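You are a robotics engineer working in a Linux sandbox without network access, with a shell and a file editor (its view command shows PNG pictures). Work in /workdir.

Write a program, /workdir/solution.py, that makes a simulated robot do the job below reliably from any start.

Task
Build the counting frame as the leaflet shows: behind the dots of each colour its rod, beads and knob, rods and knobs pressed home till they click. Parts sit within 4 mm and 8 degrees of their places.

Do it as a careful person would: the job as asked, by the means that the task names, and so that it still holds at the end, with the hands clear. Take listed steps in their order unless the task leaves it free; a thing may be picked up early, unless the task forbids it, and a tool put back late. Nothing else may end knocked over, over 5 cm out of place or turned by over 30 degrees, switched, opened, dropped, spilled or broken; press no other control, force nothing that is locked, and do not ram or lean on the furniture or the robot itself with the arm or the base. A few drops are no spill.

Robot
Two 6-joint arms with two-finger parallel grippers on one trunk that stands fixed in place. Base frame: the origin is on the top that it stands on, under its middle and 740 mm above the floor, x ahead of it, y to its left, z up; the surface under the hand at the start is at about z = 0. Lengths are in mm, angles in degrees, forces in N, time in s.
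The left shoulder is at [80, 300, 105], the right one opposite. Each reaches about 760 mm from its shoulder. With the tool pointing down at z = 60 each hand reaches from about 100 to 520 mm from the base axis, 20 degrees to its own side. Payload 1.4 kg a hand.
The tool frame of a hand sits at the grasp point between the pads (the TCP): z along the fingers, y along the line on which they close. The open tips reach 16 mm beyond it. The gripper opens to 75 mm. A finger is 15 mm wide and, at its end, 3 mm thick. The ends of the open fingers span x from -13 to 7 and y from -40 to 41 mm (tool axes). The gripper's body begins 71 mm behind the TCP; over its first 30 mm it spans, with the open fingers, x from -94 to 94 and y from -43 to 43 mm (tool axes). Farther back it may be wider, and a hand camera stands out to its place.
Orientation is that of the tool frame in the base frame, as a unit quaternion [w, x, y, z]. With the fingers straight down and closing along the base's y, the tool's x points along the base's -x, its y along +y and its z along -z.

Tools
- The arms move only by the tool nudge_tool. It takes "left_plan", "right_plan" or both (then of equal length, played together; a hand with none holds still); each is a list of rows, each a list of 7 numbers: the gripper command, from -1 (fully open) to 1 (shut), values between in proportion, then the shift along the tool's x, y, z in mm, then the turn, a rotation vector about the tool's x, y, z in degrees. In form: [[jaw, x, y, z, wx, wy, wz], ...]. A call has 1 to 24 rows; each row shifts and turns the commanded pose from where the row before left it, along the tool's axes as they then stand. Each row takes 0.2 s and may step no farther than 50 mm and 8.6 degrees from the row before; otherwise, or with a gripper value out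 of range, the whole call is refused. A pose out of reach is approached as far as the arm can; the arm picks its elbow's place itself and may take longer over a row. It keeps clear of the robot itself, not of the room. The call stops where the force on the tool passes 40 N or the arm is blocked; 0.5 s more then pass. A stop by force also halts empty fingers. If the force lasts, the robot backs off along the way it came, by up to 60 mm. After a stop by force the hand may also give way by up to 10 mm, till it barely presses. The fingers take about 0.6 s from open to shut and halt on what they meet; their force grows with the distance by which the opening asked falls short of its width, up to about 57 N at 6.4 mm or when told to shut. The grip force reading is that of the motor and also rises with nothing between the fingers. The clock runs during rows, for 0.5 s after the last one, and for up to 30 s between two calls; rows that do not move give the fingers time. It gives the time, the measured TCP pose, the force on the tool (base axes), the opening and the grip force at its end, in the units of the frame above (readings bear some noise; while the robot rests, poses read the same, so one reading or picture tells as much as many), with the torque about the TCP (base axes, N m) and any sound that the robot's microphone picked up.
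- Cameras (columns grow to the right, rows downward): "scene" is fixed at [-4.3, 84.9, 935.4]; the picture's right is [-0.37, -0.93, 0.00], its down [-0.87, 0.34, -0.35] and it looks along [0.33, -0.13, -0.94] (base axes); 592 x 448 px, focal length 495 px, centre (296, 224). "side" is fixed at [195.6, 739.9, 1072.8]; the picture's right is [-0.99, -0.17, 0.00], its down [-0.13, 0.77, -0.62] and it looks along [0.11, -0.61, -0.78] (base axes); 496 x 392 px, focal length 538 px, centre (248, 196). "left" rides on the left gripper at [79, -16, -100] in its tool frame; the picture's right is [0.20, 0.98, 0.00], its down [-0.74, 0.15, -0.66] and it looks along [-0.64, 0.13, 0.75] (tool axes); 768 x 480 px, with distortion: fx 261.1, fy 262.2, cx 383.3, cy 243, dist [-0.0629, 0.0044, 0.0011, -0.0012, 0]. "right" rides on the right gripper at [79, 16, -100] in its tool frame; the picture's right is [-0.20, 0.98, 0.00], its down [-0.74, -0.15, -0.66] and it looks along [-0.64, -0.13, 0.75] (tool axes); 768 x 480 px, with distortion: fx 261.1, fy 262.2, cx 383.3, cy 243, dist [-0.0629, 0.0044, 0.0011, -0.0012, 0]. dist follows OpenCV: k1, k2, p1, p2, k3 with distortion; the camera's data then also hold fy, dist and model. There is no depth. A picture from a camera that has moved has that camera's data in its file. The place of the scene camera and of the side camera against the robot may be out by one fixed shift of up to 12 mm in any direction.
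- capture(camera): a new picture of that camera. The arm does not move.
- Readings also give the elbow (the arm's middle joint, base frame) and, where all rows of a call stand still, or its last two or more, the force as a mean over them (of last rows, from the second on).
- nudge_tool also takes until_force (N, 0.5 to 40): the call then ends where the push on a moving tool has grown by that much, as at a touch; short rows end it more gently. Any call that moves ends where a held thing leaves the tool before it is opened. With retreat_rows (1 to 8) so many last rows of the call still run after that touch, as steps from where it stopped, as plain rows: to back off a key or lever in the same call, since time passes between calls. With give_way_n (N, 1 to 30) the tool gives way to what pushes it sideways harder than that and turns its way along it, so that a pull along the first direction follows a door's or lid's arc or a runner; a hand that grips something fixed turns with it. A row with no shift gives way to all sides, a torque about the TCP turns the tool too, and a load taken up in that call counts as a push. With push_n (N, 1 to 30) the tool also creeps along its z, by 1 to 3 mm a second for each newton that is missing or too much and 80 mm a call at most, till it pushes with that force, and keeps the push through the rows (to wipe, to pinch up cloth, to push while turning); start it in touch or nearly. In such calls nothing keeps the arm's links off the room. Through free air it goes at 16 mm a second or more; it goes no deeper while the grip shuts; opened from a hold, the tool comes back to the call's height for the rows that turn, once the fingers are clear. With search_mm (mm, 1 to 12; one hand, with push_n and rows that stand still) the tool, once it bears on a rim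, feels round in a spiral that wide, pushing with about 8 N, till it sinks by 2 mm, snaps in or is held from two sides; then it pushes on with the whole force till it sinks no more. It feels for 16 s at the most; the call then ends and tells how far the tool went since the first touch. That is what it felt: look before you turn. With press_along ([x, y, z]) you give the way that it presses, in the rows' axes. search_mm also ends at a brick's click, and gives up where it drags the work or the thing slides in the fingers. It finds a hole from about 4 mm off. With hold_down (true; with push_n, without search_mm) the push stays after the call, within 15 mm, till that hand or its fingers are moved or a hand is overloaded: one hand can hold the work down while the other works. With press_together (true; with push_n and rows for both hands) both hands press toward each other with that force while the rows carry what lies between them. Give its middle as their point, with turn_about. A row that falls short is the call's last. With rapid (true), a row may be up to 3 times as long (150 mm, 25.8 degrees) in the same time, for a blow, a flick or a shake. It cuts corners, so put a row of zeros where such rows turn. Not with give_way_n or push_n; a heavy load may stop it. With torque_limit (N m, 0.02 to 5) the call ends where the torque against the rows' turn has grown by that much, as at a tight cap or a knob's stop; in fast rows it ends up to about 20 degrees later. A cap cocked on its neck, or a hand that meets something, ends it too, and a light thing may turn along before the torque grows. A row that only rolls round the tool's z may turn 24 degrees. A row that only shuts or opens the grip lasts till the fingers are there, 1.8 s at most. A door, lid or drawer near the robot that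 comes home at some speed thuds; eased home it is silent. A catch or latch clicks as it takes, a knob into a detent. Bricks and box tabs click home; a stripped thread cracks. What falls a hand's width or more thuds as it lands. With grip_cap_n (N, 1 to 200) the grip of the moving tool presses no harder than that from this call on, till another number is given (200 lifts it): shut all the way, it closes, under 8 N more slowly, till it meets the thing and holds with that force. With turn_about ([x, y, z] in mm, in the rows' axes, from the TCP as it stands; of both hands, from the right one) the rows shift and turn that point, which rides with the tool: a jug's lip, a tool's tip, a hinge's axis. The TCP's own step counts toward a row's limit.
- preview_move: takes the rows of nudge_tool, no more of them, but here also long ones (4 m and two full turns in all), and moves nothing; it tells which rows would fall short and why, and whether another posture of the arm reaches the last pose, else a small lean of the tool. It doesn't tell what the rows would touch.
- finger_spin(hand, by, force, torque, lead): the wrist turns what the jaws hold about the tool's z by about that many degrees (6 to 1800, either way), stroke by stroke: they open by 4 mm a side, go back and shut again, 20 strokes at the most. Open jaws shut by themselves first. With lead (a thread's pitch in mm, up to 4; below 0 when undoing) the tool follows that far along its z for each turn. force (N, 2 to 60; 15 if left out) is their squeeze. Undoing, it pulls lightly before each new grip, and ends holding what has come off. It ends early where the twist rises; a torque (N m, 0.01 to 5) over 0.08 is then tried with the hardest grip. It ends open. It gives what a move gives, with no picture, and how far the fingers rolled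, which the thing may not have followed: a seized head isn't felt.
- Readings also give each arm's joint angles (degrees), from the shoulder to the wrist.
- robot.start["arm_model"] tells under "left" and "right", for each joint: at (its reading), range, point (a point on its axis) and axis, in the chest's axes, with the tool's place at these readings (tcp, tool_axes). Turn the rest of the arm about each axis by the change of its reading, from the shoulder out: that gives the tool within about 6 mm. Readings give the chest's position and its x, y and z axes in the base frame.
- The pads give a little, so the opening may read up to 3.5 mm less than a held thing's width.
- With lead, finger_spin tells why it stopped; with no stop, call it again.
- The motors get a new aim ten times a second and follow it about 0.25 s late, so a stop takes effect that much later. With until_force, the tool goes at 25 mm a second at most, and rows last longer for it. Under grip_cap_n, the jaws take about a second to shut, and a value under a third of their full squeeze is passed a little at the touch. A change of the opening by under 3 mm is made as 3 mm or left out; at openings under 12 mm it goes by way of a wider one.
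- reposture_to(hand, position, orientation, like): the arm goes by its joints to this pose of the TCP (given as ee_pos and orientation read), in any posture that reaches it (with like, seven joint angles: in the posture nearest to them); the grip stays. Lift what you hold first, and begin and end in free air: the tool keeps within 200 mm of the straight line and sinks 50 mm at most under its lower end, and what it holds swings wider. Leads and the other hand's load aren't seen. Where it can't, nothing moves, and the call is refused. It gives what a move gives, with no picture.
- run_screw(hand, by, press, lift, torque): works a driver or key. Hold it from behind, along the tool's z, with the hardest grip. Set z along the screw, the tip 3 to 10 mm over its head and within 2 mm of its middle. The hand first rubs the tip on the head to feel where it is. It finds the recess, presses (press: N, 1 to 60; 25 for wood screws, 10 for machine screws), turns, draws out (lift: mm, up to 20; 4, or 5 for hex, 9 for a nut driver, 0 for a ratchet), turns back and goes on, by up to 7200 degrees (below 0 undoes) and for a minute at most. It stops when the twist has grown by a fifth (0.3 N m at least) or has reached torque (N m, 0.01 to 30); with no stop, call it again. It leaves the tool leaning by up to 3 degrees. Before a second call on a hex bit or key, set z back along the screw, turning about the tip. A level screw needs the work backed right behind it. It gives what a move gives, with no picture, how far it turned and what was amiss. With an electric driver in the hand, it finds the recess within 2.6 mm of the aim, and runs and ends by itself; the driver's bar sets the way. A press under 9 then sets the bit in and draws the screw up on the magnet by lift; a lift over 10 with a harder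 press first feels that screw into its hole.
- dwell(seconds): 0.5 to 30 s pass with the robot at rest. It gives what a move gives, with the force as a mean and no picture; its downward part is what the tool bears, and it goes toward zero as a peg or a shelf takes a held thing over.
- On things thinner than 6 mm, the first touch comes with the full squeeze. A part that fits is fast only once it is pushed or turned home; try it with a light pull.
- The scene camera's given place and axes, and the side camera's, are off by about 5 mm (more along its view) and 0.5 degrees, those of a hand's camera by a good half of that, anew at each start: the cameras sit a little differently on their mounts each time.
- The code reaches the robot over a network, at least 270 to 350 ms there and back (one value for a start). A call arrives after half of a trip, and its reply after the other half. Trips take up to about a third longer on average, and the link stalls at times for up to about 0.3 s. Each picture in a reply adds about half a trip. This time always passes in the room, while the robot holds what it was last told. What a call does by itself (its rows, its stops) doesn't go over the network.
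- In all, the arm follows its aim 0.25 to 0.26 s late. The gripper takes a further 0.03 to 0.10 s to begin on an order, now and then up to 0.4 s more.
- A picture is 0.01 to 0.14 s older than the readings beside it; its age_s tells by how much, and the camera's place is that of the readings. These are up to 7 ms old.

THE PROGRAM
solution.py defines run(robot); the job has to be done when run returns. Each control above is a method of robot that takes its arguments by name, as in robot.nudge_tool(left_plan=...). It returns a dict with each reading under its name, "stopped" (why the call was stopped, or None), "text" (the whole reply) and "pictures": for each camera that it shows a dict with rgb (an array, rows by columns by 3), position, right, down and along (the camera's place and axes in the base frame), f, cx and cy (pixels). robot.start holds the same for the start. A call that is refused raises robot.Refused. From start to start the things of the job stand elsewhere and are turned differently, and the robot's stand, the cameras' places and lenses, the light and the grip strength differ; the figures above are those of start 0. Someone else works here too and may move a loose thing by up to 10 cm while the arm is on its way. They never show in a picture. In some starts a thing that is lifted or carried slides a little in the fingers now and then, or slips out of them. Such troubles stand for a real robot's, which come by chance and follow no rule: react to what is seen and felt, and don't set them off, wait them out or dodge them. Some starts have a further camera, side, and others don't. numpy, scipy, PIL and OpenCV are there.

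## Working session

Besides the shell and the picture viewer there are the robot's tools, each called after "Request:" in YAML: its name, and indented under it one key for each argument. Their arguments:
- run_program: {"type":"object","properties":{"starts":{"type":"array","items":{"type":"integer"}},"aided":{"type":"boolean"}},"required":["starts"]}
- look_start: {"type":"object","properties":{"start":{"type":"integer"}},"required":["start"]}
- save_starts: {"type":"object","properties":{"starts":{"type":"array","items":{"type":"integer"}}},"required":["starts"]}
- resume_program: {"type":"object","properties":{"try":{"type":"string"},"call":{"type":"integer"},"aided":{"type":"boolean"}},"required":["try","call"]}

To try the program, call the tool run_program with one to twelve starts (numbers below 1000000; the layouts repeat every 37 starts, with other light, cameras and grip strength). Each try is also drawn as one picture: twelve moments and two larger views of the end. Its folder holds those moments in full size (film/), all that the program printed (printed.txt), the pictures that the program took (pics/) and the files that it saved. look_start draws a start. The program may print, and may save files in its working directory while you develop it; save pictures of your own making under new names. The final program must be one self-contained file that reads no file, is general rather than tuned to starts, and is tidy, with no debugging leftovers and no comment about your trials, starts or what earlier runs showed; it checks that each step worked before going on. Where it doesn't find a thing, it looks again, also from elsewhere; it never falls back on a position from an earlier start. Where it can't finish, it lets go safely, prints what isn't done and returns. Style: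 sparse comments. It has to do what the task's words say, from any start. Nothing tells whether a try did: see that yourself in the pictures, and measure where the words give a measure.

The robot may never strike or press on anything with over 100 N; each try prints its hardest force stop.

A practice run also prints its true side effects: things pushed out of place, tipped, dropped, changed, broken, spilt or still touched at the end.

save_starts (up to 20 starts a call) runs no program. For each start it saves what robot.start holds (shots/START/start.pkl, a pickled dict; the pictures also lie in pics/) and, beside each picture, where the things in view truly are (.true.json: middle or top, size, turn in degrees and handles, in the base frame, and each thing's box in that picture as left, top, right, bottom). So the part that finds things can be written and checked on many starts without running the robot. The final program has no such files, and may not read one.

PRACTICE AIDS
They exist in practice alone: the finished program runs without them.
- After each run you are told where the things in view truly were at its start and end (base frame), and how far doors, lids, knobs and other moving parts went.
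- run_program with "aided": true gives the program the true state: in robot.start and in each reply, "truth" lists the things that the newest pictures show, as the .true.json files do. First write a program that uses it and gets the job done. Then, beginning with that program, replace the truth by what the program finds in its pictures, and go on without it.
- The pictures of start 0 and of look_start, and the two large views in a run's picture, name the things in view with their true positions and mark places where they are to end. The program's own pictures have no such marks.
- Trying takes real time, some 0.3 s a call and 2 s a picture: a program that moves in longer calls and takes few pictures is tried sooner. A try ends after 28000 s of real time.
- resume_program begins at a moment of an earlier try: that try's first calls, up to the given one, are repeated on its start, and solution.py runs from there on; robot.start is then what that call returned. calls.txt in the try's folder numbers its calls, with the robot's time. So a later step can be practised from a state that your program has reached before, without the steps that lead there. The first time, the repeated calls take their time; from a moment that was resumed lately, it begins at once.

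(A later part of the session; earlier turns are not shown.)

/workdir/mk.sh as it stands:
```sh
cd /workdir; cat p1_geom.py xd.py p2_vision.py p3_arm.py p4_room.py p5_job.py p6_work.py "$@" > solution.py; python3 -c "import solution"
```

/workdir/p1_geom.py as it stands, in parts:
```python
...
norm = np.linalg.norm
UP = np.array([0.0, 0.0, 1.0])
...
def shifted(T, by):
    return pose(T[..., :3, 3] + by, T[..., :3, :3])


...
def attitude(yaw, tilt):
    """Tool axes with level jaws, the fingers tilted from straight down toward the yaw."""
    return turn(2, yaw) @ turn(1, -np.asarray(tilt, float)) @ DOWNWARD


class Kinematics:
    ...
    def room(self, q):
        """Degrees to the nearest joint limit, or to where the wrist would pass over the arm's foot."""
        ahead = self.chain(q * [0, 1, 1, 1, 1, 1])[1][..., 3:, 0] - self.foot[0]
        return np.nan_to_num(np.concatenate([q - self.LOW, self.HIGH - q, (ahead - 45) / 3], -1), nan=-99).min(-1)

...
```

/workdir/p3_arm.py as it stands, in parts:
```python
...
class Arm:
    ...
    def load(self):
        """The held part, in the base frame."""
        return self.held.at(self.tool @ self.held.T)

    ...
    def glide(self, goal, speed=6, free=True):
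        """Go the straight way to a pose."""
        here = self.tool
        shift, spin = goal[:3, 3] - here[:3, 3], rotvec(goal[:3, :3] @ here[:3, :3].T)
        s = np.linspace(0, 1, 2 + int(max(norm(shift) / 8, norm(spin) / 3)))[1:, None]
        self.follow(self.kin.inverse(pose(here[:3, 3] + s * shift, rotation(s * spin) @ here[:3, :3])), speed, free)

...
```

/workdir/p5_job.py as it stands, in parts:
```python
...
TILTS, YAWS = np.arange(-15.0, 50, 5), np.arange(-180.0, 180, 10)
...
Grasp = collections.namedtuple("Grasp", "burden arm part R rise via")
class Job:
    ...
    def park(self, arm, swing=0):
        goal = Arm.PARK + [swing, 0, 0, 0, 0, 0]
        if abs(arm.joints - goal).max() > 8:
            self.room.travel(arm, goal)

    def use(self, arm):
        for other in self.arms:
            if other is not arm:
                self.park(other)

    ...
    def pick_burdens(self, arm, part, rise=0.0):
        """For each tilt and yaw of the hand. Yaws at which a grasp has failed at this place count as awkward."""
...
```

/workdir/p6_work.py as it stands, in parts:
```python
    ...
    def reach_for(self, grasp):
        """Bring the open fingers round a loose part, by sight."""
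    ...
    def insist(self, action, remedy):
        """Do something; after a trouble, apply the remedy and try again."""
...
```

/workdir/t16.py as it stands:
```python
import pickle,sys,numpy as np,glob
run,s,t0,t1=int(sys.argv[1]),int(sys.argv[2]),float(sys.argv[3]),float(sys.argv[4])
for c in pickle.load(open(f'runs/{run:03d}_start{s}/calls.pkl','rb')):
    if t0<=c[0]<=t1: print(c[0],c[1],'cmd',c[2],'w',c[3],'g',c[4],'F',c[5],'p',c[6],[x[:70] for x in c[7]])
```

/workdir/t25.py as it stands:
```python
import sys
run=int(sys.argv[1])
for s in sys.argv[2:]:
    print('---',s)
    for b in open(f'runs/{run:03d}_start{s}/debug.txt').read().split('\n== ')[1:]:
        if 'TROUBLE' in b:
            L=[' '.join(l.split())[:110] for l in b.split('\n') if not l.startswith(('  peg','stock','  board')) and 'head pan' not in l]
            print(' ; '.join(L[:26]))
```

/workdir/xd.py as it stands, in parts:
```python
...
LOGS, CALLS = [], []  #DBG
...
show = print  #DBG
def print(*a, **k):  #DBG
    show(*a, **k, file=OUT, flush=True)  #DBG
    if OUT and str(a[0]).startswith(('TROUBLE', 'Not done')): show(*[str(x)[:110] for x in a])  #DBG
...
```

```bash
cd /workdir && cat > t47.py <<'E'
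import pickle,glob,numpy as np,collections
n=0
for d in sorted(glob.glob('runs/032_start*/calls.pkl')):
    C=pickle.load(open(d,'rb'))
    for i,c in enumerate(C):
        if c[2]==45 and C[i+1][2]==39.5:
            t=c[0];out=[]
            for x in C[i:i+4]:
                out.append('%.1f:%.1f/%.1f%s'%(x[0]-t,x[3],x[4],'*' if any('left the' in s for s in x[7]) else ('?' if x[7] else '')))
            n+=1
            if n<48: print(d[10:16],*out)
E
python3 t47.py
```

```text
tart14 0.0:44.9/0.1 1.2:38.2/2.8* 3.1:38.2/3.7 6.0:38.2/3.0
tart14 0.0:44.9/0.0 2.1:39.0/2.9* 4.0:38.6/2.1 7.3:38.6/1.6
tart14 0.0:45.2/0.1 1.2:37.8/2.9* 3.1:37.8/2.7 6.3:37.8/2.5
tart14 0.0:44.9/0.2 1.1:38.2/4.3* 3.0:38.2/2.8 5.9:38.2/3.0
tart14 0.0:45.2/0.0 2.6:39.8/0.0 4.7:52.6/0.0 11.0:52.6/0.0
tart14 0.0:44.9/0.1 2.3:37.8/1.3 5.5:37.8/0.6 11.5:37.8/1.0
tart14 0.0:44.5/0.2 1.2:37.1/3.4* 3.2:39.8/0.0 5.2:52.6/0.1
tart14 0.0:44.9/0.2 1.9:37.8/1.3 5.2:37.8/0.7 11.7:37.8/0.9
tart14 0.0:44.9/0.3 1.4:37.4/3.7* 3.2:38.2/3.1 6.5:38.2/3.3
tart14 0.0:45.2/0.1 1.2:37.8/2.2* 3.1:37.8/2.6 6.0:37.8/2.7
tart14 0.0:44.9/0.9 2.1:39.8/2.0 3.9:39.8/1.2* 5.8:39.8/1.6
tart14 0.0:44.9/0.3 2.0:38.2/2.7 5.3:38.2/2.5 11.8:38.2/2.8
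tart14 0.0:45.2/0.5 1.2:38.6/3.8* 3.5:39.4/0.9 6.8:39.4/1.6
tart16 0.0:44.9/0.1 1.6:39.0/0.0* 3.4:39.4/1.0 6.6:39.4/0.8
tart16 0.0:45.2/0.0 1.6:40.2/0.9* 2.3:39.4/3.8* 7.6:39.4/3.3
tart16 0.0:45.2/0.6 1.1:39.4/0.6* 2.8:39.8/1.4 6.1:39.4/0.0
tart16 0.0:45.2/0.0 1.1:37.4/4.3* 2.9:39.8/0.0 4.9:53.0/0.0
tart19 0.0:45.1/0.0 1.3:38.4/1.9* 3.2:38.4/2.9 6.0:38.4/1.8
tart19 0.0:44.9/0.1 1.3:38.6/3.1* 3.2:38.6/2.9 6.4:38.6/3.3
tart19 0.0:45.4/0.5 2.5:40.8/0.2 4.6:53.3/0.0 10.8:53.3/0.1
tart19 0.0:45.1/0.4 1.1:37.2/4.5* 3.4:35.8/6.9 6.6:40.1/0.5
tart19 0.0:45.1/0.1 1.2:38.2/1.6* 3.1:38.2/2.0 5.9:38.2/1.5
tart19 0.0:44.6/0.1 1.7:37.9/2.8* 3.5:37.9/3.2 6.9:37.9/1.8
tart19 0.0:45.1/0.1 1.4:39.6/2.1* 3.2:39.6/2.3 6.5:39.6/2.0
tart19 0.0:44.6/0.3 2.0:32.4/12.0* 3.9:39.4/1.3 6.7:39.4/0.9
tart19 0.0:44.9/0.0 1.3:38.4/2.5* 3.2:38.2/2.0 6.0:38.2/1.4
tart19 0.0:45.1/0.4 1.1:37.2/4.4* 2.9:38.9/2.9 6.2:38.9/2.2
tart19 0.0:45.1/0.1 1.5:39.6/1.9* 3.3:39.6/2.2 6.2:39.6/2.2
tart19 0.0:45.1/0.0 1.6:38.4/2.4* 3.5:38.4/3.3 6.7:38.4/2.4
tart19 0.0:45.6/0.0 1.7:38.6/4.0* 3.5:38.6/4.3 6.3:38.6/4.0
tart19 0.0:45.4/0.0 2.1:39.6/2.1 5.3:39.6/1.9 9.5:39.6/2.1
tart20 0.0:45.0/0.0 1.0:37.5/2.6* 3.4:36.8/4.1 6.6:39.5/1.5
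tart20 0.0:44.5/0.1 1.5:40.5/1.0* 2.3:37.2/3.1* 7.7:39.2/0.2
tart20 0.0:45.2/0.1 1.8:39.5/1.0* 3.6:39.5/1.6 6.8:39.5/1.0
tart20 0.0:44.5/0.1 1.0:38.2/3.0* 2.9:38.2/2.4 6.1:38.2/2.6
tart20 0.0:45.2/0.0 1.4:39.5/1.9* 3.2:39.5/1.1 6.4:39.5/1.3
tart20 0.0:44.5/0.8 2.6:39.8/0.1 4.6:52.8/0.1 10.3:52.8/0.1
tart20 0.0:44.5/0.0 1.4:37.8/2.3* 3.7:39.0/3.2 6.9:38.8/1.5
tart20 0.0:44.8/0.0 6.6:40.0/0.7 9.5:40.0/1.0 16.0:39.8/0.0
tart21 0.0:44.8/0.6 1.6:39.2/3.1* 3.5:39.2/2.4 6.3:39.2/3.0
tart21 0.0:45.1/0.1 1.8:39.5/2.5* 3.6:39.5/2.4 6.9:39.5/2.1
tart21 0.0:44.5/0.0 2.0:39.8/2.2 4.9:39.8/1.9 9.8:39.8/2.3
tart21 0.0:44.8/0.0 2.3:37.8/4.1 5.1:37.8/3.8 11.5:37.8/4.7
tart21 0.0:44.8/0.1 1.3:37.8/2.9* 3.2:37.8/2.9 6.4:37.8/3.1
tart21 0.0:44.8/0.0 2.1:38.1/3.6* 3.9:38.1/3.9 6.8:38.1/3.5
tart21 0.0:45.1/0.0 1.5:39.5/1.8* 3.3:39.5/2.6 6.2:39.5/2.8
tart21 0.0:44.8/0.9 1.2:38.4/3.0* 3.1:38.4/3.8 6.4:38.4/3.8
```

```bash
cd /workdir && cat > t48.py <<'E'
import pickle,glob,numpy as np,collections
np.set_printoptions(precision=1,suppress=True,linewidth=200)
rows=[]
for f in sorted(glob.glob('runs/033_start*/grips.pkl')):
    L=[l.split() for l in open(f.replace('grips.pkl','calls.txt')) if l[0].isdigit()]
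    t=np.array([float(l[1]) for l in L]);nud=[l[3]=='nudge_tool' for l in L]
    runs=[];i=0
    while i<len(L):
        j=i
        while j<len(L) and nud[j]: j+=1
        if j-i>=20: runs.append((i,j))
        i=j+1
    data=pickle.load(open(f,'rb'))
    print(f[9:16],len(runs),len(data),[j-i for i,j in runs],[sum(len(q) for q in d[3]) for d in data])
    if len(runs)!=len(data): continue
    for (i,j),(name,place,side,rec) in zip(runs,data):
        k=i
        for q in rec:
            n=len(q);rows.append((f[14:16],name.split()[0],q,np.diff(t[k-1:k+n])));k+=n
for r in rows[:25]: print(r[0],r[1],np.round(r[2],1).tolist(),r[3])
print()
for r in rows:
    if min(x[0] for x in r[2][1:])<35.1 or max(x[1] for x in r[2][1:])>6.2: print(r[0],r[1],np.round(r[2],1).tolist(),r[3])
E
python3 t48.py
```

```text
start11 10 10 [27, 24, 36, 38, 42, 25, 32, 35, 37, 31] [24, 22, 34, 36, 38, 22, 28, 33, 34, 28]
start12 9 9 [26, 29, 25, 24, 23, 33, 28, 23, 23] [24, 26, 20, 21, 20, 30, 26, 20, 20]
start14 10 10 [22, 22, 28, 33, 27, 22, 22, 24, 32, 38] [20, 20, 26, 30, 25, 20, 20, 20, 29, 34]
start16 10 10 [26, 23, 30, 42, 32, 24, 25, 35, 25, 25] [23, 20, 28, 40, 30, 22, 22, 30, 22, 22]
start19 10 10 [23, 22, 22, 23, 28, 22, 36, 32, 24, 23] [20, 20, 20, 20, 26, 20, 34, 28, 21, 21]
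start20 10 10 [22, 27, 38, 22, 22, 22, 32, 26, 23, 39] [20, 25, 36, 20, 20, 20, 30, 22, 20, 36]
11 red [[57.0, 57.1], [40.3, 2.4]] [3.4 1.9]
11 red [[53.1, 53.3], [40.1, 2.5]] [3.  1.9]
11 red [[57.8, 58.1], [42.2, 0.4], [42.2, 1.9]] [3.4 1.8 1.9]
11 red [[51.2, 51.4], [40.3, 2.6]] [2.8 1.9]
11 red [[57.3, 57.4], [42.0, 1.5], [42.0, 2.1]] [3.2 1.9 1.9]
11 red [[56.1, 55.9], [39.6, 3.1]] [3.2 1.8]
11 red [[57.9, 57.6], [42.2, 1.4], [42.2, 1.8]] [3.4 1.9 1.8]
11 red [[54.6, 54.2], [41.8, 1.3], [41.8, 1.7]] [3.2 1.8 1.9]
11 red [[56.7, 56.6], [40.3, 2.6]] [3.2 1.8]
11 red [[56.4, 56.4], [40.1, 2.7]] [3.2 1.9]
11 yellow [[57.0, 55.0], [39.6, 3.0]] [3.6 1.9]
11 yellow [[52.7, 52.6], [38.4, 4.4]] [3.1 1.7]
11 yellow [[53.1, 53.3], [40.1, 2.7]] [3.  1.8]
11 yellow [[52.9, 53.0], [39.6, 3.2]] [3.2 1.8]
11 yellow [[51.9, 51.6], [42.0, 1.3], [42.0, 1.6]] [3.1 1.9 2. ]
11 yellow [[51.3, 51.1], [40.8, 2.7]] [2.8 1.8]
11 yellow [[53.4, 53.8], [40.3, 2.8]] [3.1 2. ]
11 yellow [[53.3, 53.3], [39.6, 3.8]] [3.  1.6]
11 yellow [[52.1, 52.6], [38.9, 3.9]] [3.1 1.8]
11 yellow [[54.9, 54.7], [42.0, 1.1], [42.0, 1.3]] [3.3 1.8 1.6]
11 green [[57.0, 57.1], [40.8, 2.4]] [3.4 1.8]
11 green [[57.1, 57.6], [42.0, 1.9], [42.0, 1.1], [37.4, 5.8]] [3.3 1.8 2.4 1.8]
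11 green [[52.7, 52.6], [42.7, 1.3], [42.7, 1.0], [38.4, 4.4]] [3.  1.8 1.8 1.8]
11 green [[52.8, 52.3], [42.7, 1.0], [42.7, 1.2], [39.1, 3.3]] [3.  1.9 1.9 1.8]
11 green [[56.4, 56.2], [39.1, 3.3]] [3.2 1.9]

12 yellow [[55.1, 54.5], [33.3, 8.0]] [3.7 1.9]
12 yellow [[55.3, 55.4], [35.0, 3.9]] [3.5 1.8]
12 yellow [[56.8, 57.1], [31.4, 6.5]] [4.  1.8]
12 yellow [[55.6, 55.8], [33.0, 4.1]] [3.7 1.8]
12 yellow [[53.6, 53.1], [32.3, 6.1]] [3.5 1.8]
14 yellow [[55.2, 55.0], [34.7, 5.0]] [3.8 1.9]
14 green [[54.4, 54.6], [32.0, 15.1]] [4.1 1.6]
14 green [[54.6, 54.6], [33.9, 3.1]] [3.6 1.9]
14 blue [[55.4, 55.8], [34.3, 5.0]] [3.6 1.9]
14 blue [[57.0, 57.3], [33.9, 1.7]] [4.1 1.8]
14 blue [[55.5, 55.4], [34.7, 3.9]] [3.5 1.8]
14 blue [[54.7, 55.0], [34.7, 4.7]] [4.  1.9]
14 blue [[54.9, 54.6], [33.9, 12.4]] [4.  1.9]
16 blue [[51.7, 51.5], [41.7, 2.2], [40.6, 18.4]] [3.  2.4 1.8]
16 green [[51.5, 51.5], [41.7, 1.4], [41.7, 1.3], [36.7, 6.6]] [2.8 1.8 1.8 1.8]
19 blue [[53.8, 54.0], [41.3, 1.7], [41.3, 2.3], [35.3, 8.5]] [3.3 1.9 2.4 1.9]
```

```bash
cd /workdir && cat > xg.py <<'E'

def run(robot):
    job = Job(robot)
    rng = np.random.default_rng(int(abs(robot.start['left_ee_pos'][0]) * 10))
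    data = []
    try:
        job.insist(job.fold_arms, lambda: None)
        job.insist(job.find_site, lambda: None)
        job.insist(job.survey, job.find_board)
    except Trouble as t:
        show(t); return
    beads = [p for p in job.room.loose if p.kind == 'bead']
    plan = []
    for part in beads:
        best = min(((job.pick_burdens(arm, part) + ((TILTS[:, None] - 15) / 6) ** 2, arm) for arm in job.arms), key=lambda o: o[0].min())
        i, j = np.unravel_index(best[0].argmin(), best[0].shape)
        if best[0].min() < 40: plan.append(Grasp(best[0].min(), best[1], part, attitude(YAWS[j], TILTS[i]), 0.0, None))
    first = int(rng.integers(5))
    for g in sorted(plan, key=lambda g: g.arm.side):
        arm, part = g.arm, g.part
        try:
            job.use(arm); job.reach_for(g)
            rec = []
            pol = 'ABCDE'[(len(data) + first) % 5]
            for k in range(26):
                seq = []
                def grip(*a, **k):
                    t, n = arm.reply['time_s'], len(CALLS)
                    arm.grip(*a, **k)
                    seq.append((a[0], arm.width, arm.reply[arm.side + '_grasp_force'], arm.reply['time_s'] - t, len(CALLS) - n))
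                def ladder(caps, limit, rows):
                    for cap in caps:
                        grip(0, rows, grip_cap_n=cap)
                        if arm.width < limit: break
                if pol == 'A': ladder([1.3, 2, 2.6], 41.4, 8)
                if pol == 'B': grip(44.3, 2, grip_cap_n=1.3); ladder([1.3, 2], 42.3, 5)
                if pol == 'C': grip(44.3, 2, grip_cap_n=1.3); grip(40.3, 5, grip_cap_n=1.3)
                if pol == 'D': ladder([1, 1.5, 2], 42.3, 5)
                if pol == 'E': grip(48.5, 2, grip_cap_n=1.3); ladder([1.3, 2], 42.3, 5)
                rec.append(seq)
                arm.grip(57, 1)
                if sum(min(x[1] for x in s) < 35 for s in rec) > 1: break
            data.append((pol + part.name, part.place, arm.side, rec))
            m = min(x[1] for s in rec for x in s)
            if m < 35: show(pol, part.colour[0], np.round(part.place[:2]).astype(int), m, end='; ')
            arm.glide(shifted(arm.tool, 40 * UP))
        except Trouble as t:
            show('T', str(t)[:30], end='; ')
    pickle.dump(data, open('grips.pkl', 'wb'))
    for arm in job.arms:
        with contextlib.suppress(Trouble): job.park(arm)
E
sh mk.sh xg.py
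```

```text
(no output)
```

Request:
run_program:
  starts: [10,14,12,16,20,26]
  aided: true

```text
start 10: the program ran to its end; ended at 1807 s after 893 calls; force stops 0; side effects: count bead yellow2 broken; count bead blue1 broken; picture: runs/037_start10/film.png
truly, at the start (base frame, mm): counting frame base middle [363.0, -129.0, 18.0], turned 88.0 degrees; red dough bead middle [359.0, 191.0, 22.0], turned 89.0 degrees; yellow dough bead middle [189.0, -367.0, 22.0], turned 137.0 degrees; yellow dough bead middle [213.0, 191.0, 22.0], turned -83.0 degrees; green dough bead middle [287.0, 188.0, 22.0], turned -177.0 degrees; green dough bead middle [434.0, 188.0, 22.0], turned -36.0 degrees; green dough bead middle [193.0, -446.0, 22.0], turned 106.0 degrees; blue dough bead middle [208.0, 108.0, 22.0], turned -130.0 degrees; blue dough bead middle [286.0, 105.0, 22.0], turned 11.0 degrees; blue dough bead middle [430.0, 106.0, 22.0], turned 152.0 degrees; blue dough bead middle [357.0, 108.0, 22.0], turned -67.0 degrees; red rod middle [402.0, -431.0, 43.0], turned -90.0 degrees; red knob middle [265.0, -447.0, 20.0], turned -90.0 degrees; yellow rod middle [402.0, -335.0, 60.0], turned -90.0 degrees; yellow knob middle [332.0, -367.0, 20.0], turned -90.0 degrees; green rod middle [402.0, -479.0, 77.0], turned -90.0 degrees
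truly, at the end (base frame, mm): counting frame base middle [363.0, -129.0, 18.0], turned 88.0 degrees; red dough bead middle [360.0, 191.0, 22.0], turned 82.0 degrees; yellow dough bead middle [189.0, -368.0, 22.0], turned 135.0 degrees; yellow dough bead middle [213.0, 192.0, 22.0], turned -78.0 degrees; green dough bead middle [286.0, 188.0, 22.0], turned -168.0 degrees; green dough bead middle [435.0, 192.0, 22.0], turned -27.0 degrees; green dough bead middle [192.0, -446.0, 22.0], turned 113.0 degrees; blue dough bead middle [208.0, 110.0, 22.0], turned -138.0 degrees; blue dough bead middle [288.0, 105.0, 22.0], turned 2.0 degrees; blue dough bead middle [430.0, 108.0, 22.0], turned 152.0 degrees; blue dough bead middle [358.0, 108.0, 22.0], turned -77.0 degrees; red rod middle [402.0, -431.0, 43.0], turned -90.0 degrees; red knob middle [265.0, -447.0, 20.0], turned -90.0 degrees; yellow rod middle [402.0, -335.0, 60.0], turned -90.0 degrees; yellow knob middle [332.0, -367.0, 20.0], turned -90.0 degrees; green rod middle [402.0, -479.0, 77.0], turned -90.0 degrees
A b [196 112] 33.6;

start 14: the program ran to its end; ended at 1919 s after 948 calls; force stops 0; side effects: count bead green3 broken; picture: runs/037_start14/film.png
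truly, at the start (base frame, mm): counting frame base middle [273.0, -15.0, 18.0], turned -169.0 degrees; red dough bead middle [387.0, 297.0, 22.0], turned 90.0 degrees; yellow dough bead middle [212.0, -287.0, 22.0], turned 137.0 degrees; yellow dough bead middle [241.0, 295.0, 22.0], turned -82.0 degrees; green dough bead middle [315.0, 293.0, 22.0], turned -176.0 degrees; green dough bead middle [462.0, 294.0, 22.0], turned -35.0 degrees; green dough bead middle [216.0, -366.0, 22.0], turned 106.0 degrees; blue dough bead middle [237.0, 213.0, 22.0], turned -129.0 degrees; blue dough bead middle [315.0, 210.0, 22.0], turned 12.0 degrees; blue dough bead middle [459.0, 213.0, 22.0], turned 153.0 degrees; blue dough bead middle [385.0, 214.0, 22.0], turned -66.0 degrees; red rod middle [425.0, -353.0, 43.0], turned -90.0 degrees; red knob middle [288.0, -368.0, 20.0], turned -90.0 degrees; yellow rod middle [425.0, -257.0, 60.0], turned -90.0 degrees; yellow knob middle [355.0, -288.0, 20.0], turned -90.0 degrees; green rod middle [425.0, -399.0, 77.0], turned -90.0 degrees
truly, at the end (base frame, mm): counting frame base middle [273.0, -15.0, 18.0], turned -169.0 degrees; red dough bead middle [387.0, 297.0, 22.0], turned 87.0 degrees; yellow dough bead middle [212.0, -288.0, 22.0], turned 135.0 degrees; yellow dough bead middle [240.0, 295.0, 22.0], turned -74.0 degrees; green dough bead middle [316.0, 292.0, 22.0], turned -171.0 degrees; green dough bead middle [462.0, 294.0, 22.0], turned -44.0 degrees; green dough bead middle [216.0, -364.0, 22.0], turned 97.0 degrees; blue dough bead middle [237.0, 213.0, 22.0], turned -130.0 degrees; blue dough bead middle [312.0, 208.0, 22.0], turned 16.0 degrees; blue dough bead middle [458.0, 213.0, 22.0], turned 156.0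 degrees; blue dough bead middle [386.0, 214.0, 22.0], turned -55.0 degrees; red rod middle [425.0, -353.0, 43.0], turned -90.0 degrees; red knob middle [288.0, -368.0, 20.0], turned -90.0 degrees; yellow rod middle [426.0, -257.0, 60.0], turned -90.0 degrees; yellow knob middle [355.0, -288.0, 20.0], turned -90.0 degrees; green rod middle [425.0, -401.0, 77.0], turned -90.0 degrees
T the left arm was stopped: stop;

start 12: the program ran to its end; ended at 1784 s after 885 calls; force stops 0; side effects: count bead blue2 broken; picture: runs/037_start12/film.png
truly, at the start (base frame, mm): counting frame base middle [268.0, -151.0, 18.0], turned -159.0 degrees; red dough bead middle [314.0, 146.0, 22.0], turned 96.0 degrees; yellow dough bead middle [271.0, -346.0, 22.0], turned 133.0 degrees; yellow dough bead middle [169.0, 128.0, 22.0], turned -76.0 degrees; green dough bead middle [243.0, 134.0, 22.0], turned -170.0 degrees; green dough bead middle [389.0, 152.0, 22.0], turned -29.0 degrees; green dough bead middle [270.0, -425.0, 22.0], turned 102.0 degrees; blue dough bead middle [174.0, 45.0, 22.0], turned -123.0 degrees; blue dough bead middle [252.0, 51.0, 22.0], turned 18.0 degrees; blue dough bead middle [395.0, 71.0, 22.0], turned 159.0 degrees; blue dough bead middle [322.0, 63.0, 22.0], turned -60.0 degrees; red rod middle [479.0, -423.0, 43.0], turned -94.0 degrees; red knob middle [342.0, -431.0, 20.0], turned -94.0 degrees; yellow rod middle [485.0, -327.0, 60.0], turned -94.0 degrees; yellow knob middle [413.0, -355.0, 20.0], turned -94.0 degrees; green rod middle [476.0, -471.0, 77.0], turned -94.0 degrees
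truly, at the end (base frame, mm): counting frame base middle [268.0, -151.0, 18.0], turned -159.0 degrees; red dough bead middle [315.0, 146.0, 22.0], turned 96.0 degrees; yellow dough bead middle [271.0, -344.0, 22.0], turned 145.0 degrees; yellow dough bead middle [171.0, 128.0, 22.0], turned -77.0 degrees; green dough bead middle [263.0, 156.0, 22.0], turned -174.0 degrees; green dough bead middle [388.0, 154.0, 22.0], turned -33.0 degrees; green dough bead middle [270.0, -424.0, 22.0], turned 105.0 degrees; blue dough bead middle [176.0, 44.0, 22.0], turned -115.0 degrees; blue dough bead middle [252.0, 52.0, 22.0], turned 17.0 degrees; blue dough bead middle [396.0, 69.0, 22.0], turned 156.0 degrees; blue dough bead middle [324.0, 62.0, 22.0], turned -55.0 degrees; red rod middle [479.0, -423.0, 43.0], turned -94.0 degrees; red knob middle [342.0, -431.0, 20.0], turned -94.0 degrees; yellow rod middle [485.0, -327.0, 60.0], turned -94.0 degrees; yellow knob middle [413.0, -355.0, 20.0], turned -94.0 degrees; green rod middle [476.0, -471.0, 77.0], turned -94.0 degrees
E g [269 152] 34.6; T no room for the fingers at the;

start 16: the program ran to its end; ended at 1786 s after 920 calls; force stops 0; side effects: count bead blue2 broken; picture: runs/037_start16/film.png
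truly, at the start (base frame, mm): counting frame base middle [226.0, -38.0, 18.0], turned -22.0 degrees; red dough bead middle [359.0, 271.0, 22.0], turned 80.0 degrees; yellow dough bead middle [182.0, -288.0, 22.0], turned 139.0 degrees; yellow dough bead middle [214.0, 294.0, 22.0], turned -92.0 degrees; green dough bead middle [286.0, 279.0, 22.0], turned 174.0 degrees; green dough bead middle [432.0, 255.0, 22.0], turned -45.0 degrees; green dough bead middle [189.0, -367.0, 22.0], turned 108.0 degrees; blue dough bead middle [196.0, 214.0, 22.0], turned -139.0 degrees; blue dough bead middle [272.0, 197.0, 22.0], turned 2.0 degrees; blue dough bead middle [415.0, 176.0, 22.0], turned 143.0 degrees; blue dough bead middle [343.0, 189.0, 22.0], turned -76.0 degrees; red rod middle [397.0, -344.0, 43.0], turned -88.0 degrees; red knob middle [261.0, -365.0, 20.0], turned -88.0 degrees; yellow rod middle [394.0, -248.0, 60.0], turned -88.0 degrees; yellow knob middle [325.0, -283.0, 20.0], turned -88.0 degrees; green rod middle [399.0, -392.0, 77.0], turned -88.0 degrees
truly, at the end (base frame, mm): counting frame base middle [226.0, -38.0, 18.0], turned -22.0 degrees; red dough bead middle [358.0, 272.0, 22.0], turned 85.0 degrees; yellow dough bead middle [180.0, -291.0, 22.0], turned 134.0 degrees; yellow dough bead middle [215.0, 294.0, 22.0], turned -85.0 degrees; green dough bead middle [287.0, 280.0, 22.0], turned -176.0 degrees; green dough bead middle [434.0, 255.0, 22.0], turned -48.0 degrees; green dough bead middle [189.0, -365.0, 22.0], turned 104.0 degrees; blue dough bead middle [196.0, 215.0, 22.0], turned -145.0 degrees; blue dough bead middle [273.0, 197.0, 22.0], turned 4.0 degrees; blue dough bead middle [414.0, 175.0, 22.0], turned 145.0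 degrees; blue dough bead middle [347.0, 221.0, 22.0], turned -66.0 degrees; red rod middle [397.0, -344.0, 43.0], turned -88.0 degrees; red knob middle [261.0, -365.0, 20.0], turned -88.0 degrees; yellow rod middle [394.0, -248.0, 60.0], turned -88.0 degrees; yellow knob middle [325.0, -283.0, 20.0], turned -88.0 degrees; green rod middle [399.0, -392.0, 77.0], turned -88.0 degrees

start 20: the program ran to its end; ended at 1664 s after 831 calls; force stops 0; side effects: count bead green2 broken; picture: runs/037_start20/film.png
truly, at the start (base frame, mm): counting frame base middle [345.0, -37.0, 18.0], turned 132.0 degrees; red dough bead middle [397.0, 280.0, 22.0], turned 93.0 degrees; yellow dough bead middle [267.0, -272.0, 22.0], turned 134.0 degrees; yellow dough bead middle [251.0, 271.0, 22.0], turned -79.0 degrees; green dough bead middle [325.0, 273.0, 22.0], turned -173.0 degrees; green dough bead middle [472.0, 282.0, 22.0], turned -32.0 degrees; green dough bead middle [266.0, -351.0, 22.0], turned 103.0 degrees; blue dough bead middle [251.0, 189.0, 22.0], turned -126.0 degrees; blue dough bead middle [329.0, 190.0, 22.0], turned 15.0 degrees; blue dough bead middle [473.0, 200.0, 22.0], turned 156.0 degrees; blue dough bead middle [400.0, 197.0, 22.0], turned -63.0 degrees; red rod middle [476.0, -348.0, 43.0], turned -93.0 degrees; red knob middle [338.0, -356.0, 20.0], turned -93.0 degrees; yellow rod middle [481.0, -252.0, 60.0], turned -93.0 degrees; yellow knob middle [409.0, -280.0, 20.0], turned -93.0 degrees; green knob middle [344.0, -280.0, 20.0], turned -93.0 degrees
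truly, at the end (base frame, mm): counting frame base middle [345.0, -37.0, 18.0], turned 132.0 degrees; red dough bead middle [397.0, 279.0, 22.0], turned 105.0 degrees; yellow dough bead middle [267.0, -273.0, 22.0], turned 125.0 degrees; yellow dough bead middle [250.0, 272.0, 22.0], turned -85.0 degrees; green dough bead middle [325.0, 272.0, 22.0], turned -174.0 degrees; green dough bead middle [473.0, 280.0, 22.0], turned -34.0 degrees; green dough bead middle [266.0, -351.0, 22.0], turned 114.0 degrees; blue dough bead middle [251.0, 189.0, 22.0], turned -135.0 degrees; blue dough bead middle [329.0, 188.0, 22.0], turned 25.0 degrees; blue dough bead middle [473.0, 202.0, 22.0], turned 156.0 degrees; blue dough bead middle [399.0, 197.0, 22.0], turned -66.0 degrees; red rod middle [476.0, -348.0, 43.0], turned -93.0 degrees; red knob middle [338.0, -356.0, 20.0], turned -93.0 degrees; yellow rod middle [481.0, -252.0, 60.0], turned -93.0 degrees; yellow knob middle [409.0, -280.0, 20.0], turned -93.0 degrees; green rod middle [473.0, -396.0, 77.0], turned -93.0 degrees
T the left arm was stopped: stop;

start 26: the program ran to its end; ended at 1966 s after 959 calls; force stops 0; side effects: count bead green1 broken; picture: runs/037_start26/film.png
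truly, at the start (base frame, mm): counting frame base middle [245.0, -51.0, 18.0], turned -135.0 degrees; red dough bead middle [334.0, 279.0, 22.0], turned 96.0 degrees; yellow dough bead middle [275.0, -265.0, 22.0], turned 137.0 degrees; yellow dough bead middle [188.0, 263.0, 22.0], turned -76.0 degrees; green dough bead middle [262.0, 268.0, 22.0], turned -170.0 degrees; green dough bead middle [409.0, 284.0, 22.0], turned -29.0 degrees; green dough bead middle [279.0, -344.0, 22.0], turned 106.0 degrees; blue dough bead middle [192.0, 180.0, 22.0], turned -123.0 degrees; blue dough bead middle [270.0, 185.0, 22.0], turned 18.0 degrees; blue dough bead middle [413.0, 202.0, 22.0], turned 159.0 degrees; blue dough bead middle [340.0, 196.0, 22.0], turned -60.0 degrees; red rod middle [488.0, -329.0, 43.0], turned -90.0 degrees; red knob middle [351.0, -345.0, 20.0], turned -90.0 degrees; yellow rod middle [488.0, -233.0, 60.0], turned -90.0 degrees; yellow knob middle [418.0, -265.0, 20.0], turned -90.0 degrees; green knob middle [353.0, -268.0, 20.0], turned -90.0 degrees
truly, at the end (base frame, mm): counting frame base middle [245.0, -51.0, 18.0], turned -135.0 degrees; red dough bead middle [334.0, 280.0, 22.0], turned 106.0 degrees; yellow dough bead middle [275.0, -264.0, 22.0], turned 146.0 degrees; yellow dough bead middle [188.0, 263.0, 22.0], turned -84.0 degrees; green dough bead middle [262.0, 269.0, 22.0], turned -164.0 degrees; green dough bead middle [408.0, 284.0, 22.0], turned -31.0 degrees; green dough bead middle [280.0, -343.0, 22.0], turned 96.0 degrees; blue dough bead middle [193.0, 182.0, 22.0], turned -114.0 degrees; blue dough bead middle [270.0, 186.0, 22.0], turned 16.0 degrees; blue dough bead middle [413.0, 204.0, 22.0], turned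 156.0 degrees; blue dough bead middle [340.0, 195.0, 22.0], turned -65.0 degrees; red rod middle [488.0, -329.0, 43.0], turned -90.0 degrees; red knob middle [351.0, -345.0, 20.0], turned -90.0 degrees; yellow rod middle [488.0, -233.0, 60.0], turned -90.0 degrees; yellow knob middle [418.0, -265.0, 20.0], turned -90.0 degrees; green rod middle [488.0, -377.0, 77.0], turned -90.0 degrees
```

```bash
cd /workdir && cat > t49.py <<'E'
import pickle,glob,sys,numpy as np,collections
np.set_printoptions(precision=1,suppress=True,linewidth=200)
run=int(sys.argv[1])
broken=eval(sys.argv[2])
G=collections.defaultdict(list);B=collections.Counter()
for f in sorted(glob.glob(f'runs/{run:03d}_start*/grips.pkl')):
    s=int(f.split('start')[1].split('/')[0])
    for name,place,side,rec in pickle.load(open(f,'rb')):
        br=any(s==b[0] and np.hypot(place[0]-b[1],place[1]-b[2])<30 for b in broken)
        G[name[0]]+=[(s,side,q) for q in rec];B[name[0],br]+=1
        if br: print(s,name,side,' '.join('>'.join('%.1f/%.1f'%(x[1],x[2]) for x in q if x[0]<43) for q in rec))
print(sorted(B.items()))
print('      ',np.arange(33,46))
for p in sorted(G):
    first=np.array([[x for x in q if x[0]<43][0] for *_,q in G[p]]);last=np.array([q[-1] for *_,q in G[p]])
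    print(p,len(first),np.histogram(first[:,1],np.arange(33,47))[0],'final',np.histogram(last[:,1],np.arange(33,47))[0],'F',last[:,2].mean().round(1),(last[:,2]<1).mean().round(2),'>6:',(last[:,2]>6).sum())
E
python3 t49.py 37 "[(10,213,191),(10,208,108),(14,216,-366),(12,252,51),(16,272,197),(20,472,282),(26,262,268)]"
```

```text
10 Cyellow bead left 44.2/2.2 40.6/0.0 39.7/0.7 40.6/0.1 40.0/1.7 38.7/1.8 39.7/0.7 40.6/0.1 39.0/1.8 39.4/1.3 39.0/3.2 38.7/3.6 40.6/0.1 40.6/0.0 40.6/0.0 39.4/4.0 39.0/2.9 41.0/0.1 41.0/0.1 39.4/3.7 39.0/2.7 40.6/0.1 39.4/3.6 40.0/3.5 39.7/3.9 40.0/2.3
10 Ablue bead left 39.7/2.0 36.5/5.0 39.7/2.0 44.2/1.7>44.2/0.9>37.8/3.6 39.7/1.8 41.3/1.0 41.6/1.3>41.6/1.3>35.2/6.4 41.6/1.9>33.6/18.2 38.7/3.4 39.0/3.3 38.7/3.3 39.0/2.7 38.7/2.7 38.4/3.5 39.0/2.8 38.4/3.3 39.0/3.2 38.4/2.9 38.1/2.4 38.4/2.3 39.0/3.1 38.4/2.5 38.1/2.6 38.7/3.1 39.0/2.3 39.7/2.4
12 Cblue bead right 40.3/1.8 41.2/1.5 40.6/2.2 39.9/1.8 40.3/1.2 39.6/2.1 40.9/1.3 40.3/2.4 40.3/1.9 40.6/1.8 39.9/1.9 39.6/1.9 40.9/1.4 40.3/2.2 40.6/1.5 40.3/0.3 40.3/0.4 38.6/0.6 39.6/0.6 40.6/0.6 40.6/0.7 39.6/0.1 40.6/0.5 39.6/1.2 39.6/0.8 39.9/0.5
14 Cgreen bead right 40.6/1.6 39.8/1.9 39.8/2.0 38.6/2.8 39.0/2.4 39.8/2.2 40.2/1.8 39.8/1.9 40.6/1.2 41.0/1.5 40.2/0.9 40.2/1.3 40.6/0.5 40.6/0.9 40.6/0.9 41.0/0.2 38.2/1.2 39.4/0.7 38.6/1.0 38.6/0.8 39.8/0.6 41.0/0.1 41.0/0.0 39.0/0.4 39.4/1.0 40.2/0.8
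16 Cblue bead left 39.0/3.6 40.6/1.6 42.5/1.1 40.2/2.7 42.5/1.0 40.2/1.2 40.2/1.4 40.6/0.9 40.6/1.3 39.8/0.7 40.2/1.0 40.2/0.3 40.6/0.5 39.8/2.1 39.8/1.2 40.6/1.4 39.8/0.7 40.2/0.5 40.6/0.6 40.6/1.4 39.8/0.6 39.8/0.7 40.2/0.7 40.6/0.7 39.8/0.7 40.2/0.4
20 Cgreen bead left 39.5/2.2 39.8/2.0 40.8/1.3 42.2/0.7 40.8/1.2 39.2/3.2 40.0/0.8 40.0/1.1 39.2/0.6 40.5/0.3 38.5/0.9 40.5/0.5 39.8/0.8 39.8/1.1 40.0/0.5 40.0/1.1 40.2/0.9 40.2/0.7 40.5/0.7 38.5/0.9 38.5/0.5 39.8/0.7 39.8/1.1 38.5/1.9 40.0/0.9 41.0/0.0
26 Cgreen bead left 39.9/0.8 40.2/1.5 38.5/0.9 40.9/1.7 40.6/0.0 39.9/1.5 38.8/1.8 40.2/2.6 40.6/2.5 40.9/0.4 40.2/2.9 38.8/2.0 40.9/0.0 39.5/3.5 39.9/2.8 40.9/0.2 40.9/0.0 39.5/2.8 39.2/3.4 39.5/2.8 40.9/0.3 39.2/3.3 39.9/3.6 39.5/3.4 40.9/0.4 40.9/0.2
[(('A', False), 11), (('A', True), 1), (('B', False), 12), (('C', False), 6), (('C', True), 6), (('D', False), 10), (('E', False), 11)]
       [33 34 35 36 37 38 39 40 41 42 43 44 45]
A 312 [  0   0   0   3  10  19  32  47 130  60   5   6   0] final [ 1  0  1 14 32 43 34 51 88 42  6  0  0] F 2.8 0.02 >6: 5
B 312 [  0   0   2   3   6  42  59 105  48  36   2   9   0] final [  0   0   2   6   8  48  66 107  49  24   0   2   0] F 2.2 0.04 >6: 4
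C 312 [  0   0   0   0   0  24  90 125  39   9   6  19   0] final [  0   0   0   0   0  24  90 125  39   9   6  19   0] F 1.7 0.31 >6: 0
D 260 [  0   0   0   0   0   3   8  13 100  52  16  68   0] final [  0   0   1   1   4  24  27  34 102  37   4  26   0] F 2.0 0.07 >6: 1
E 286 [ 0  0  2  0 12 20 38 71 73 20 42  8  0] final [ 0  1  2  0 14 27 47 72 73 15 29  6  0] F 2.3 0.03 >6: 5
```

```bash
cd /workdir && cat > t50.py <<'E'
import pickle,glob,sys,numpy as np
np.set_printoptions(precision=1,suppress=True,linewidth=200)
R=[]
for d in sorted(glob.glob('runs/03[56]_start*/log.pkl')):
    L=pickle.load(open(d,'rb'));C=pickle.load(open(d.replace('log.pkl','calls.pkl'),'rb'))
    cur=[]
    for e in L+[dict(tag='part')]:
        if e['tag'].startswith('held') and ' bead' in e['tag']: cur.append(e)
        elif e['tag'].startswith('part') and cur:
            o=[x['held'][:3,3]-x['more']['taken'][:3,3] for x in cur]
            t0=cur[0]['time'];t1=cur[min(1,len(cur)-1)]['time']
            F=np.mean([c[4] for c in C if t0<=c[0]<=t1 and c[2]==0])
            R.append((d[5:16],cur[0]['width'],F,o[0],o[min(1,len(o)-1)]-o[0],o[min(2,len(o)-1)]-o[0],len(o),t0));cur=[]
W=np.array([r[1] for r in R]);D=np.array([r[4] for r in R]);O=np.array([r[3] for r in R])
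for a,b in ((30,38),(38,39.7),(39.7,40.3),(40.3,40.9),(40.9,46)):
    m=(W>=a)&(W<b);print(a,b,m.sum(),'F',np.mean([r[2] for r,k in zip(R,m) if k]).round(1),'lift',O[m].mean(0),O[m].std(0),'travel',D[m].mean(0),D[m].std(0))
for r in R:
    if np.linalg.norm(r[4])>2.2 or r[6]<3 or np.linalg.norm(r[3])>4: print(*r)
E
python3 t50.py; python3 t25.py 36 16 | tail -1 | cut -c1-700; grep -n 'left the tool' runs/036_start16/debug.txt | cut -c1-100; python3 t16.py 36 16 1176 1194 | cut -c1-120
```

```text
30 38 21 F 4.3 lift [-0.6 -0.1 -0.8] [1.6 0.4 1.4] travel [0.2 0.  0.2] [0.7 0.1 0.5]
38 39.7 28 F 2.7 lift [-0.7 -0.1 -0.7] [1.4 0.3 1.8] travel [ 0.  -0.   0.2] [0.7 0.2 1.5]
39.7 40.3 51 F 2.0 lift [-1.2 -0.  -0.3] [1.  0.4 1.2] travel [ 0.1 -0.   0.1] [0.4 0.1 0.6]
40.3 40.9 35 F 1.7 lift [-1.2 -0.2 -0.5] [0.9 0.3 0.8] travel [0.4 0.  0.2] [1.6 0.1 1.5]
40.9 46 23 F 2.2 lift [-0.9  0.1 -1. ] [1.1 0.3 1. ] travel [1.5 0.  1.8] [2.  0.1 2.4]
035_start26 39.9 1.925 [-2.1  0.4 -0.2] [ 1.5 -0.1  3.1] [ 1.5 -0.   3.1] 5 1044.2
035_start26 39.9 1.7 [-1.3 -0.   2.1] [0. 0. 0.] [0. 0. 0.] 1 1126.3
035_start26 40.9 3.0 [-2.6  0.2 -1.6] [2.1 0.1 2.8] [2.5 0.1 3.4] 5 1261.9
035_start26 40.2 1.7333333333333334 [-3.  -0.4  4.3] [-0.1  0.1  0.1] [-0.1  0.   0.4] 5 1469.9
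035_start27 39.6 2.1666666666666665 [ 4.4  0.4 -5.8] [-3.6 -0.5  7.1] [-3.4 -0.6  7. ] 5 781.0
035_start27 40.2 1.4666666666666668 [-1.1 -0.4 -0.4] [2.  0.1 2.1] [2.  0.1 2. ] 5 957.6
035_start30 39.5 2.766666666666666 [-0.8 -0.8 -4.9] [ 0.2  0.1 -0.6] [-0.   0.2  0. ] 5 784.6
035_start30 41.8 3.45 [-0.1 -0.2  0.7] [ 3.1 -0.1  3.6] [ 3.8 -0.2  4. ] 5 983.7
035_start32 39.1 2.375 [-0.2  0.1 -2. ] [0.2 0.1 2.2] [0.4 0.2 2.1] 5 781.6
036_start10 41.0 1.275 [-0.1 -0.   0.6] [5.4 0.1 2.9] [5.6 0.  4.6] 5 869.7
036_start10 41.6 3.325 [-0.7  0.  -2.5] [ 3.8 -0.1  4.6] [ 4.9 -0.   5.7] 5 1042.4
036_start10 35.8 4.8 [3.1 0.  1. ] [ 2.3 -0.1  2.3] [ 2.5 -0.1  2.1] 5 1173.1
036_start10 40.3 3.375 [-1.9  0.3  0.3] [ 9.6 -0.2  8.7] [ 9.6 -0.2  8.7] 6 1369.4
036_start12 41.2 3.233333333333333 [ 0.7  0.3 -0.5] [0.9 0.3 2. ] [1.  0.2 2.3] 5 881.7
036_start12 38.9 1.7 [-1.7  0.3 -0.6] [0. 0. 0.] [0. 0. 0.] 1 1139.0
036_start12 40.9 1.75 [-2.8  0.  -3. ] [8.2 0.2 8.9] [8.6 0.2 8.4] 5 1347.3
036_start12 39.9 1.9 [-2.9  0.3 -1.5] [0. 0. 0.] [0. 0. 0.] 1 1410.0
036_start12 40.3 1.633333333333333 [-4.1 -0.  -2. ] [ 0.5 -0.  -0.3] [ 0.6  0.  -0.5] 5 1602.5
036_start14 41.7 3.8499999999999996 [ 0.5 -0.1 -0.1] [1.3 0.3 4. ] [ 3.   0.2 10.6] 5 927.6
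036_start14 41.3 3.125 [-0.6  0.1 -0.2] [2.4 0.1 6.1] [2.6 0.1 5.8] 5 1178.4
036_start16 37.4 4.3 [-4.7 -0.8 -2. ] [2.2 0.1 0.1] [2.1 0.2 0.2] 5 1514.1
036_start16 39.8 2.4 [-1.5 -0.6  0. ] [0. 0. 0.] [0. 0. 0.] 1 1590.4
036_start19 40.3 1.0 [-0.5  0.2 -0.2] [0. 0. 0.] [0. 0. 0.] 1 1350.6
036_start19 41.3 3.8000000000000003 [-2.8  0.2 -1.7] [2.3 0.1 2.9] [2.4 0.1 2.7] 5 1395.9
036_start19 37.2 3.8 [-2.   0.4 -0.2] [0. 0. 0.] [0. 0. 0.] 1 1470.6
036_start19 40.6 1.4 [-1.2  0.4 -0.4] [0. 0. 0.] [0. 0. 0.] 1 1592.2
036_start20 41.2 3.0666666666666664 [-1.4 -0.  -1.2] [2.8 0.  3.1] [ 3.4 -0.   4.8] 5 1337.6
036_start25 41.3 3.6666666666666665 [-0.1  0.4  0.2] [2.2 0.  2.7] [3.  0.1 4.1] 5 1451.1
green bead right burden 10 tilt 25 1157.2 [ 184. -369.5 22. ] ; seen [-1.6 2.7 2.4] 0.98 1.0 ; seen [-0.6 1.2 -0.3] 0.98 1.0 ; seen [-0.9 1.5 -0.3] 0.98 0.88 ; miss [ 1.8 -1.6 0.3] ; seen [-0. -0. -0.1] 0.95 0.93 ; miss [ 0.4 -0.2 0. ] ; shut [-0.7 -0.3 5. ] p [ 182.4 -360.6 27.4] F [-0.4, -1.8, 2.0] w 40.6 g 1.8 ; !! 1192.3 ['stopped in row 11 (right hand): the held thing left the tool; the commanded pose is now the measur ; TROUBLE the right arm was stopped: stopped in row 11 (right hand): the held thing left the tool; the commanded ; Trying again: the right arm was stopped: stopped in row 11 (right hand): the held thing left the tool; the com ; painted green bead 0.0 ; painted green bead 
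134:   !! 947.4 ['stopped in row 3 (right hand): the held thing left the tool; the commanded pose is
200:   !! 1192.3 ['stopped in row 11 (right hand): the held thing left the tool; the commanded pose 
201:TROUBLE the right arm was stopped: stopped in row 11 (right hand): the held thing left the tool;
202:Trying again: the right arm was stopped: stopped in row 11 (right hand): the held thing left the
1179.4 right cmd 57.0 w 57.3 g 0.1 F [1.9, 1.8, 0.9] p [191.4, -364.3, 60.2] []
1182.7 right cmd 57.0 w 57.3 g 0.0 F [1.6, 0.3, 2.8] p [190.8, -368.0, 32.6] []
1184.6 right cmd 57.0 w 57.3 g 0.1 F [1.7, -0.6, 1.1] p [189.9, -366.0, 31.7] []
1188.2 right cmd 0 w 40.6 g 1.8 F [-0.4, -1.8, 2.0] p [190.8, -365.0, 31.1] []
1192.3 right cmd 0 w 11.3 g 0.1 F [0.3, -0.1, 0.6] p [189.8, -364.5, 61.0] ['stopped in row 11 (right hand): the held th
```

```bash
cd /workdir && cat > t51.py <<'E'
import pickle,glob,sys,numpy as np,collections
run=int(sys.argv[1])
for p in sys.argv[2]:
  print(p)
  for f in sorted(glob.glob(f'runs/{run:03d}_start*/grips.pkl')):
    s=int(f.split('start')[1].split('/')[0])
    for name,place,side,rec in pickle.load(open(f,'rb')):
        if name[0]==p: print(s,side[0],' '.join('%.0f/%.0f'%([x for x in q if x[0]<43][0][1]*10-400,[x for x in q if x[0]<43][0][2]*10) for q in rec[:17]))
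E
python3 t51.py 37 BD
```

```text
B
10 l 3/15 26/6 -32/50 0/20 10/10 -10/21 -10/21 0/13 -22/32 -10/24 -6/17 6/11 -16/18 29/21 3/16 16/20 0/20
10 l -6/19 -3/26 -10/31 -6/22 0/20 -3/26 -42/32 -22/165 3/16 6/14 -6/18 6/18 6/14 0/14 -35/36 -22/165 -35/31
12 l 3/21 6/18 -24/40 -7/22 -7/28 -7/23 -11/27 -7/24 6/19 9/15 -20/32 6/23 9/16 -11/29 -24/38 3/20 -17/111
12 r 3/14 -1/15 -7/18 6/10 -1/15 -7/19 29/13 3/9 16/20 19/21 -1/16 3/16 26/9 3/16 26/11 3/7 6/17
14 l 2/22 -2/15 -2/21 13/10 25/12 45/10 -2/14 41/9 29/10 -2/21 41/11 37/10 -18/21 17/11 10/18 25/13 10/19
14 r -10/25 25/27 2/31 6/22 -14/31 -2/19 2/23 6/28 21/28 6/20 10/21 -14/25 2/19 6/20 10/18 -6/13 10/23
16 l -10/32 -2/22 2/20 -49/5 2/9 6/11 6/7 2/15 2/19 6/13 -2/20 2/12 6/17 6/11 2/13 2/17 6/15
16 l 25/19 -14/26 -2/28 13/28 6/17 -18/29 29/23 21/15 10/16 13/34 17/28 2/26 10/23 -14/28 -6/20 2/24 -10/27
20 l 40/16 40/9 -12/23 20/15 -12/18 -15/21 28/24 0/7 -12/22 -15/22 18/9 -15/18 5/10 10/24 25/16 -15/20 10/22
20 l -8/27 25/11 40/15 38/16 40/6 8/10 40/9 42/16 -8/16 -8/20 -2/10 -15/20 -5/16 -2/16 10/21 5/21 28/10
26 l 2/16 16/13 -19/28 -8/18 -1/16 -12/25 -1/16 -5/13 -15/20 9/35 6/30 20/16 6/33 20/23 16/27 13/23 -5/25
26 l -5/8 9/24 -12/22 2/23 16/19 13/19 6/21 -8/25 6/27 -5/20 2/24 16/20 9/17 -12/21 -12/23 -12/23 2/31
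D
10 l 0/20 42/5 45/12 38/15 38/8 42/11 26/16 16/8 38/4 42/2 38/5 13/6 22/10 16/12 6/14 10/12 13/20
10 l 10/21 13/26 16/16 10/11 13/24 16/16 10/19 16/17 19/29 13/28 16/13 10/17 16/18 6/17 13/20 13/17 19/23
12 r -1/18 42/6 -14/32 46/6 39/6 39/12 42/10 42/11 42/11 42/13 42/5 46/13 39/10 42/6 39/4 46/13 42/14
14 l 21/15 45/9 41/10 45/8 21/15 45/11 45/9 21/19 25/20 45/22 41/14 21/15 25/19 45/13 17/11 21/10 25/24
16 l 2/25 6/19 21/10 2/25 2/26 41/8 17/11 17/16 41/4 25/7 17/11 -2/27 -2/21 17/16 -2/20 -2/20 -2/25
16 l 45/15 17/15 41/15 45/19 17/15 41/18 41/11 41/14 41/15 13/15 37/15 41/18 13/16 17/17 41/14 13/16 17/14
20 l 12/15 15/9 18/5 10/15 15/21 18/22 15/35 18/19 10/20 15/30 12/27 20/29 12/26 20/34 25/32 20/39 12/22
20 r -2/24 22/7 25/10 -2/20 -12/41 25/9 40/12 22/11 2/14 25/6 20/6 5/17 5/20 45/10 40/12 25/10 42/18
26 l 41/15 44/18 44/15 41/11 44/17 48/15 38/14 23/18 48/10 44/18 27/10 41/19 44/17 27/12 38/18 41/21 44/15
26 r 41/15 38/10 41/14 23/11 41/11 20/5 41/9 16/12 38/8 16/14 16/13 41/10 20/5 13/9 16/11 16/10 9/11
```

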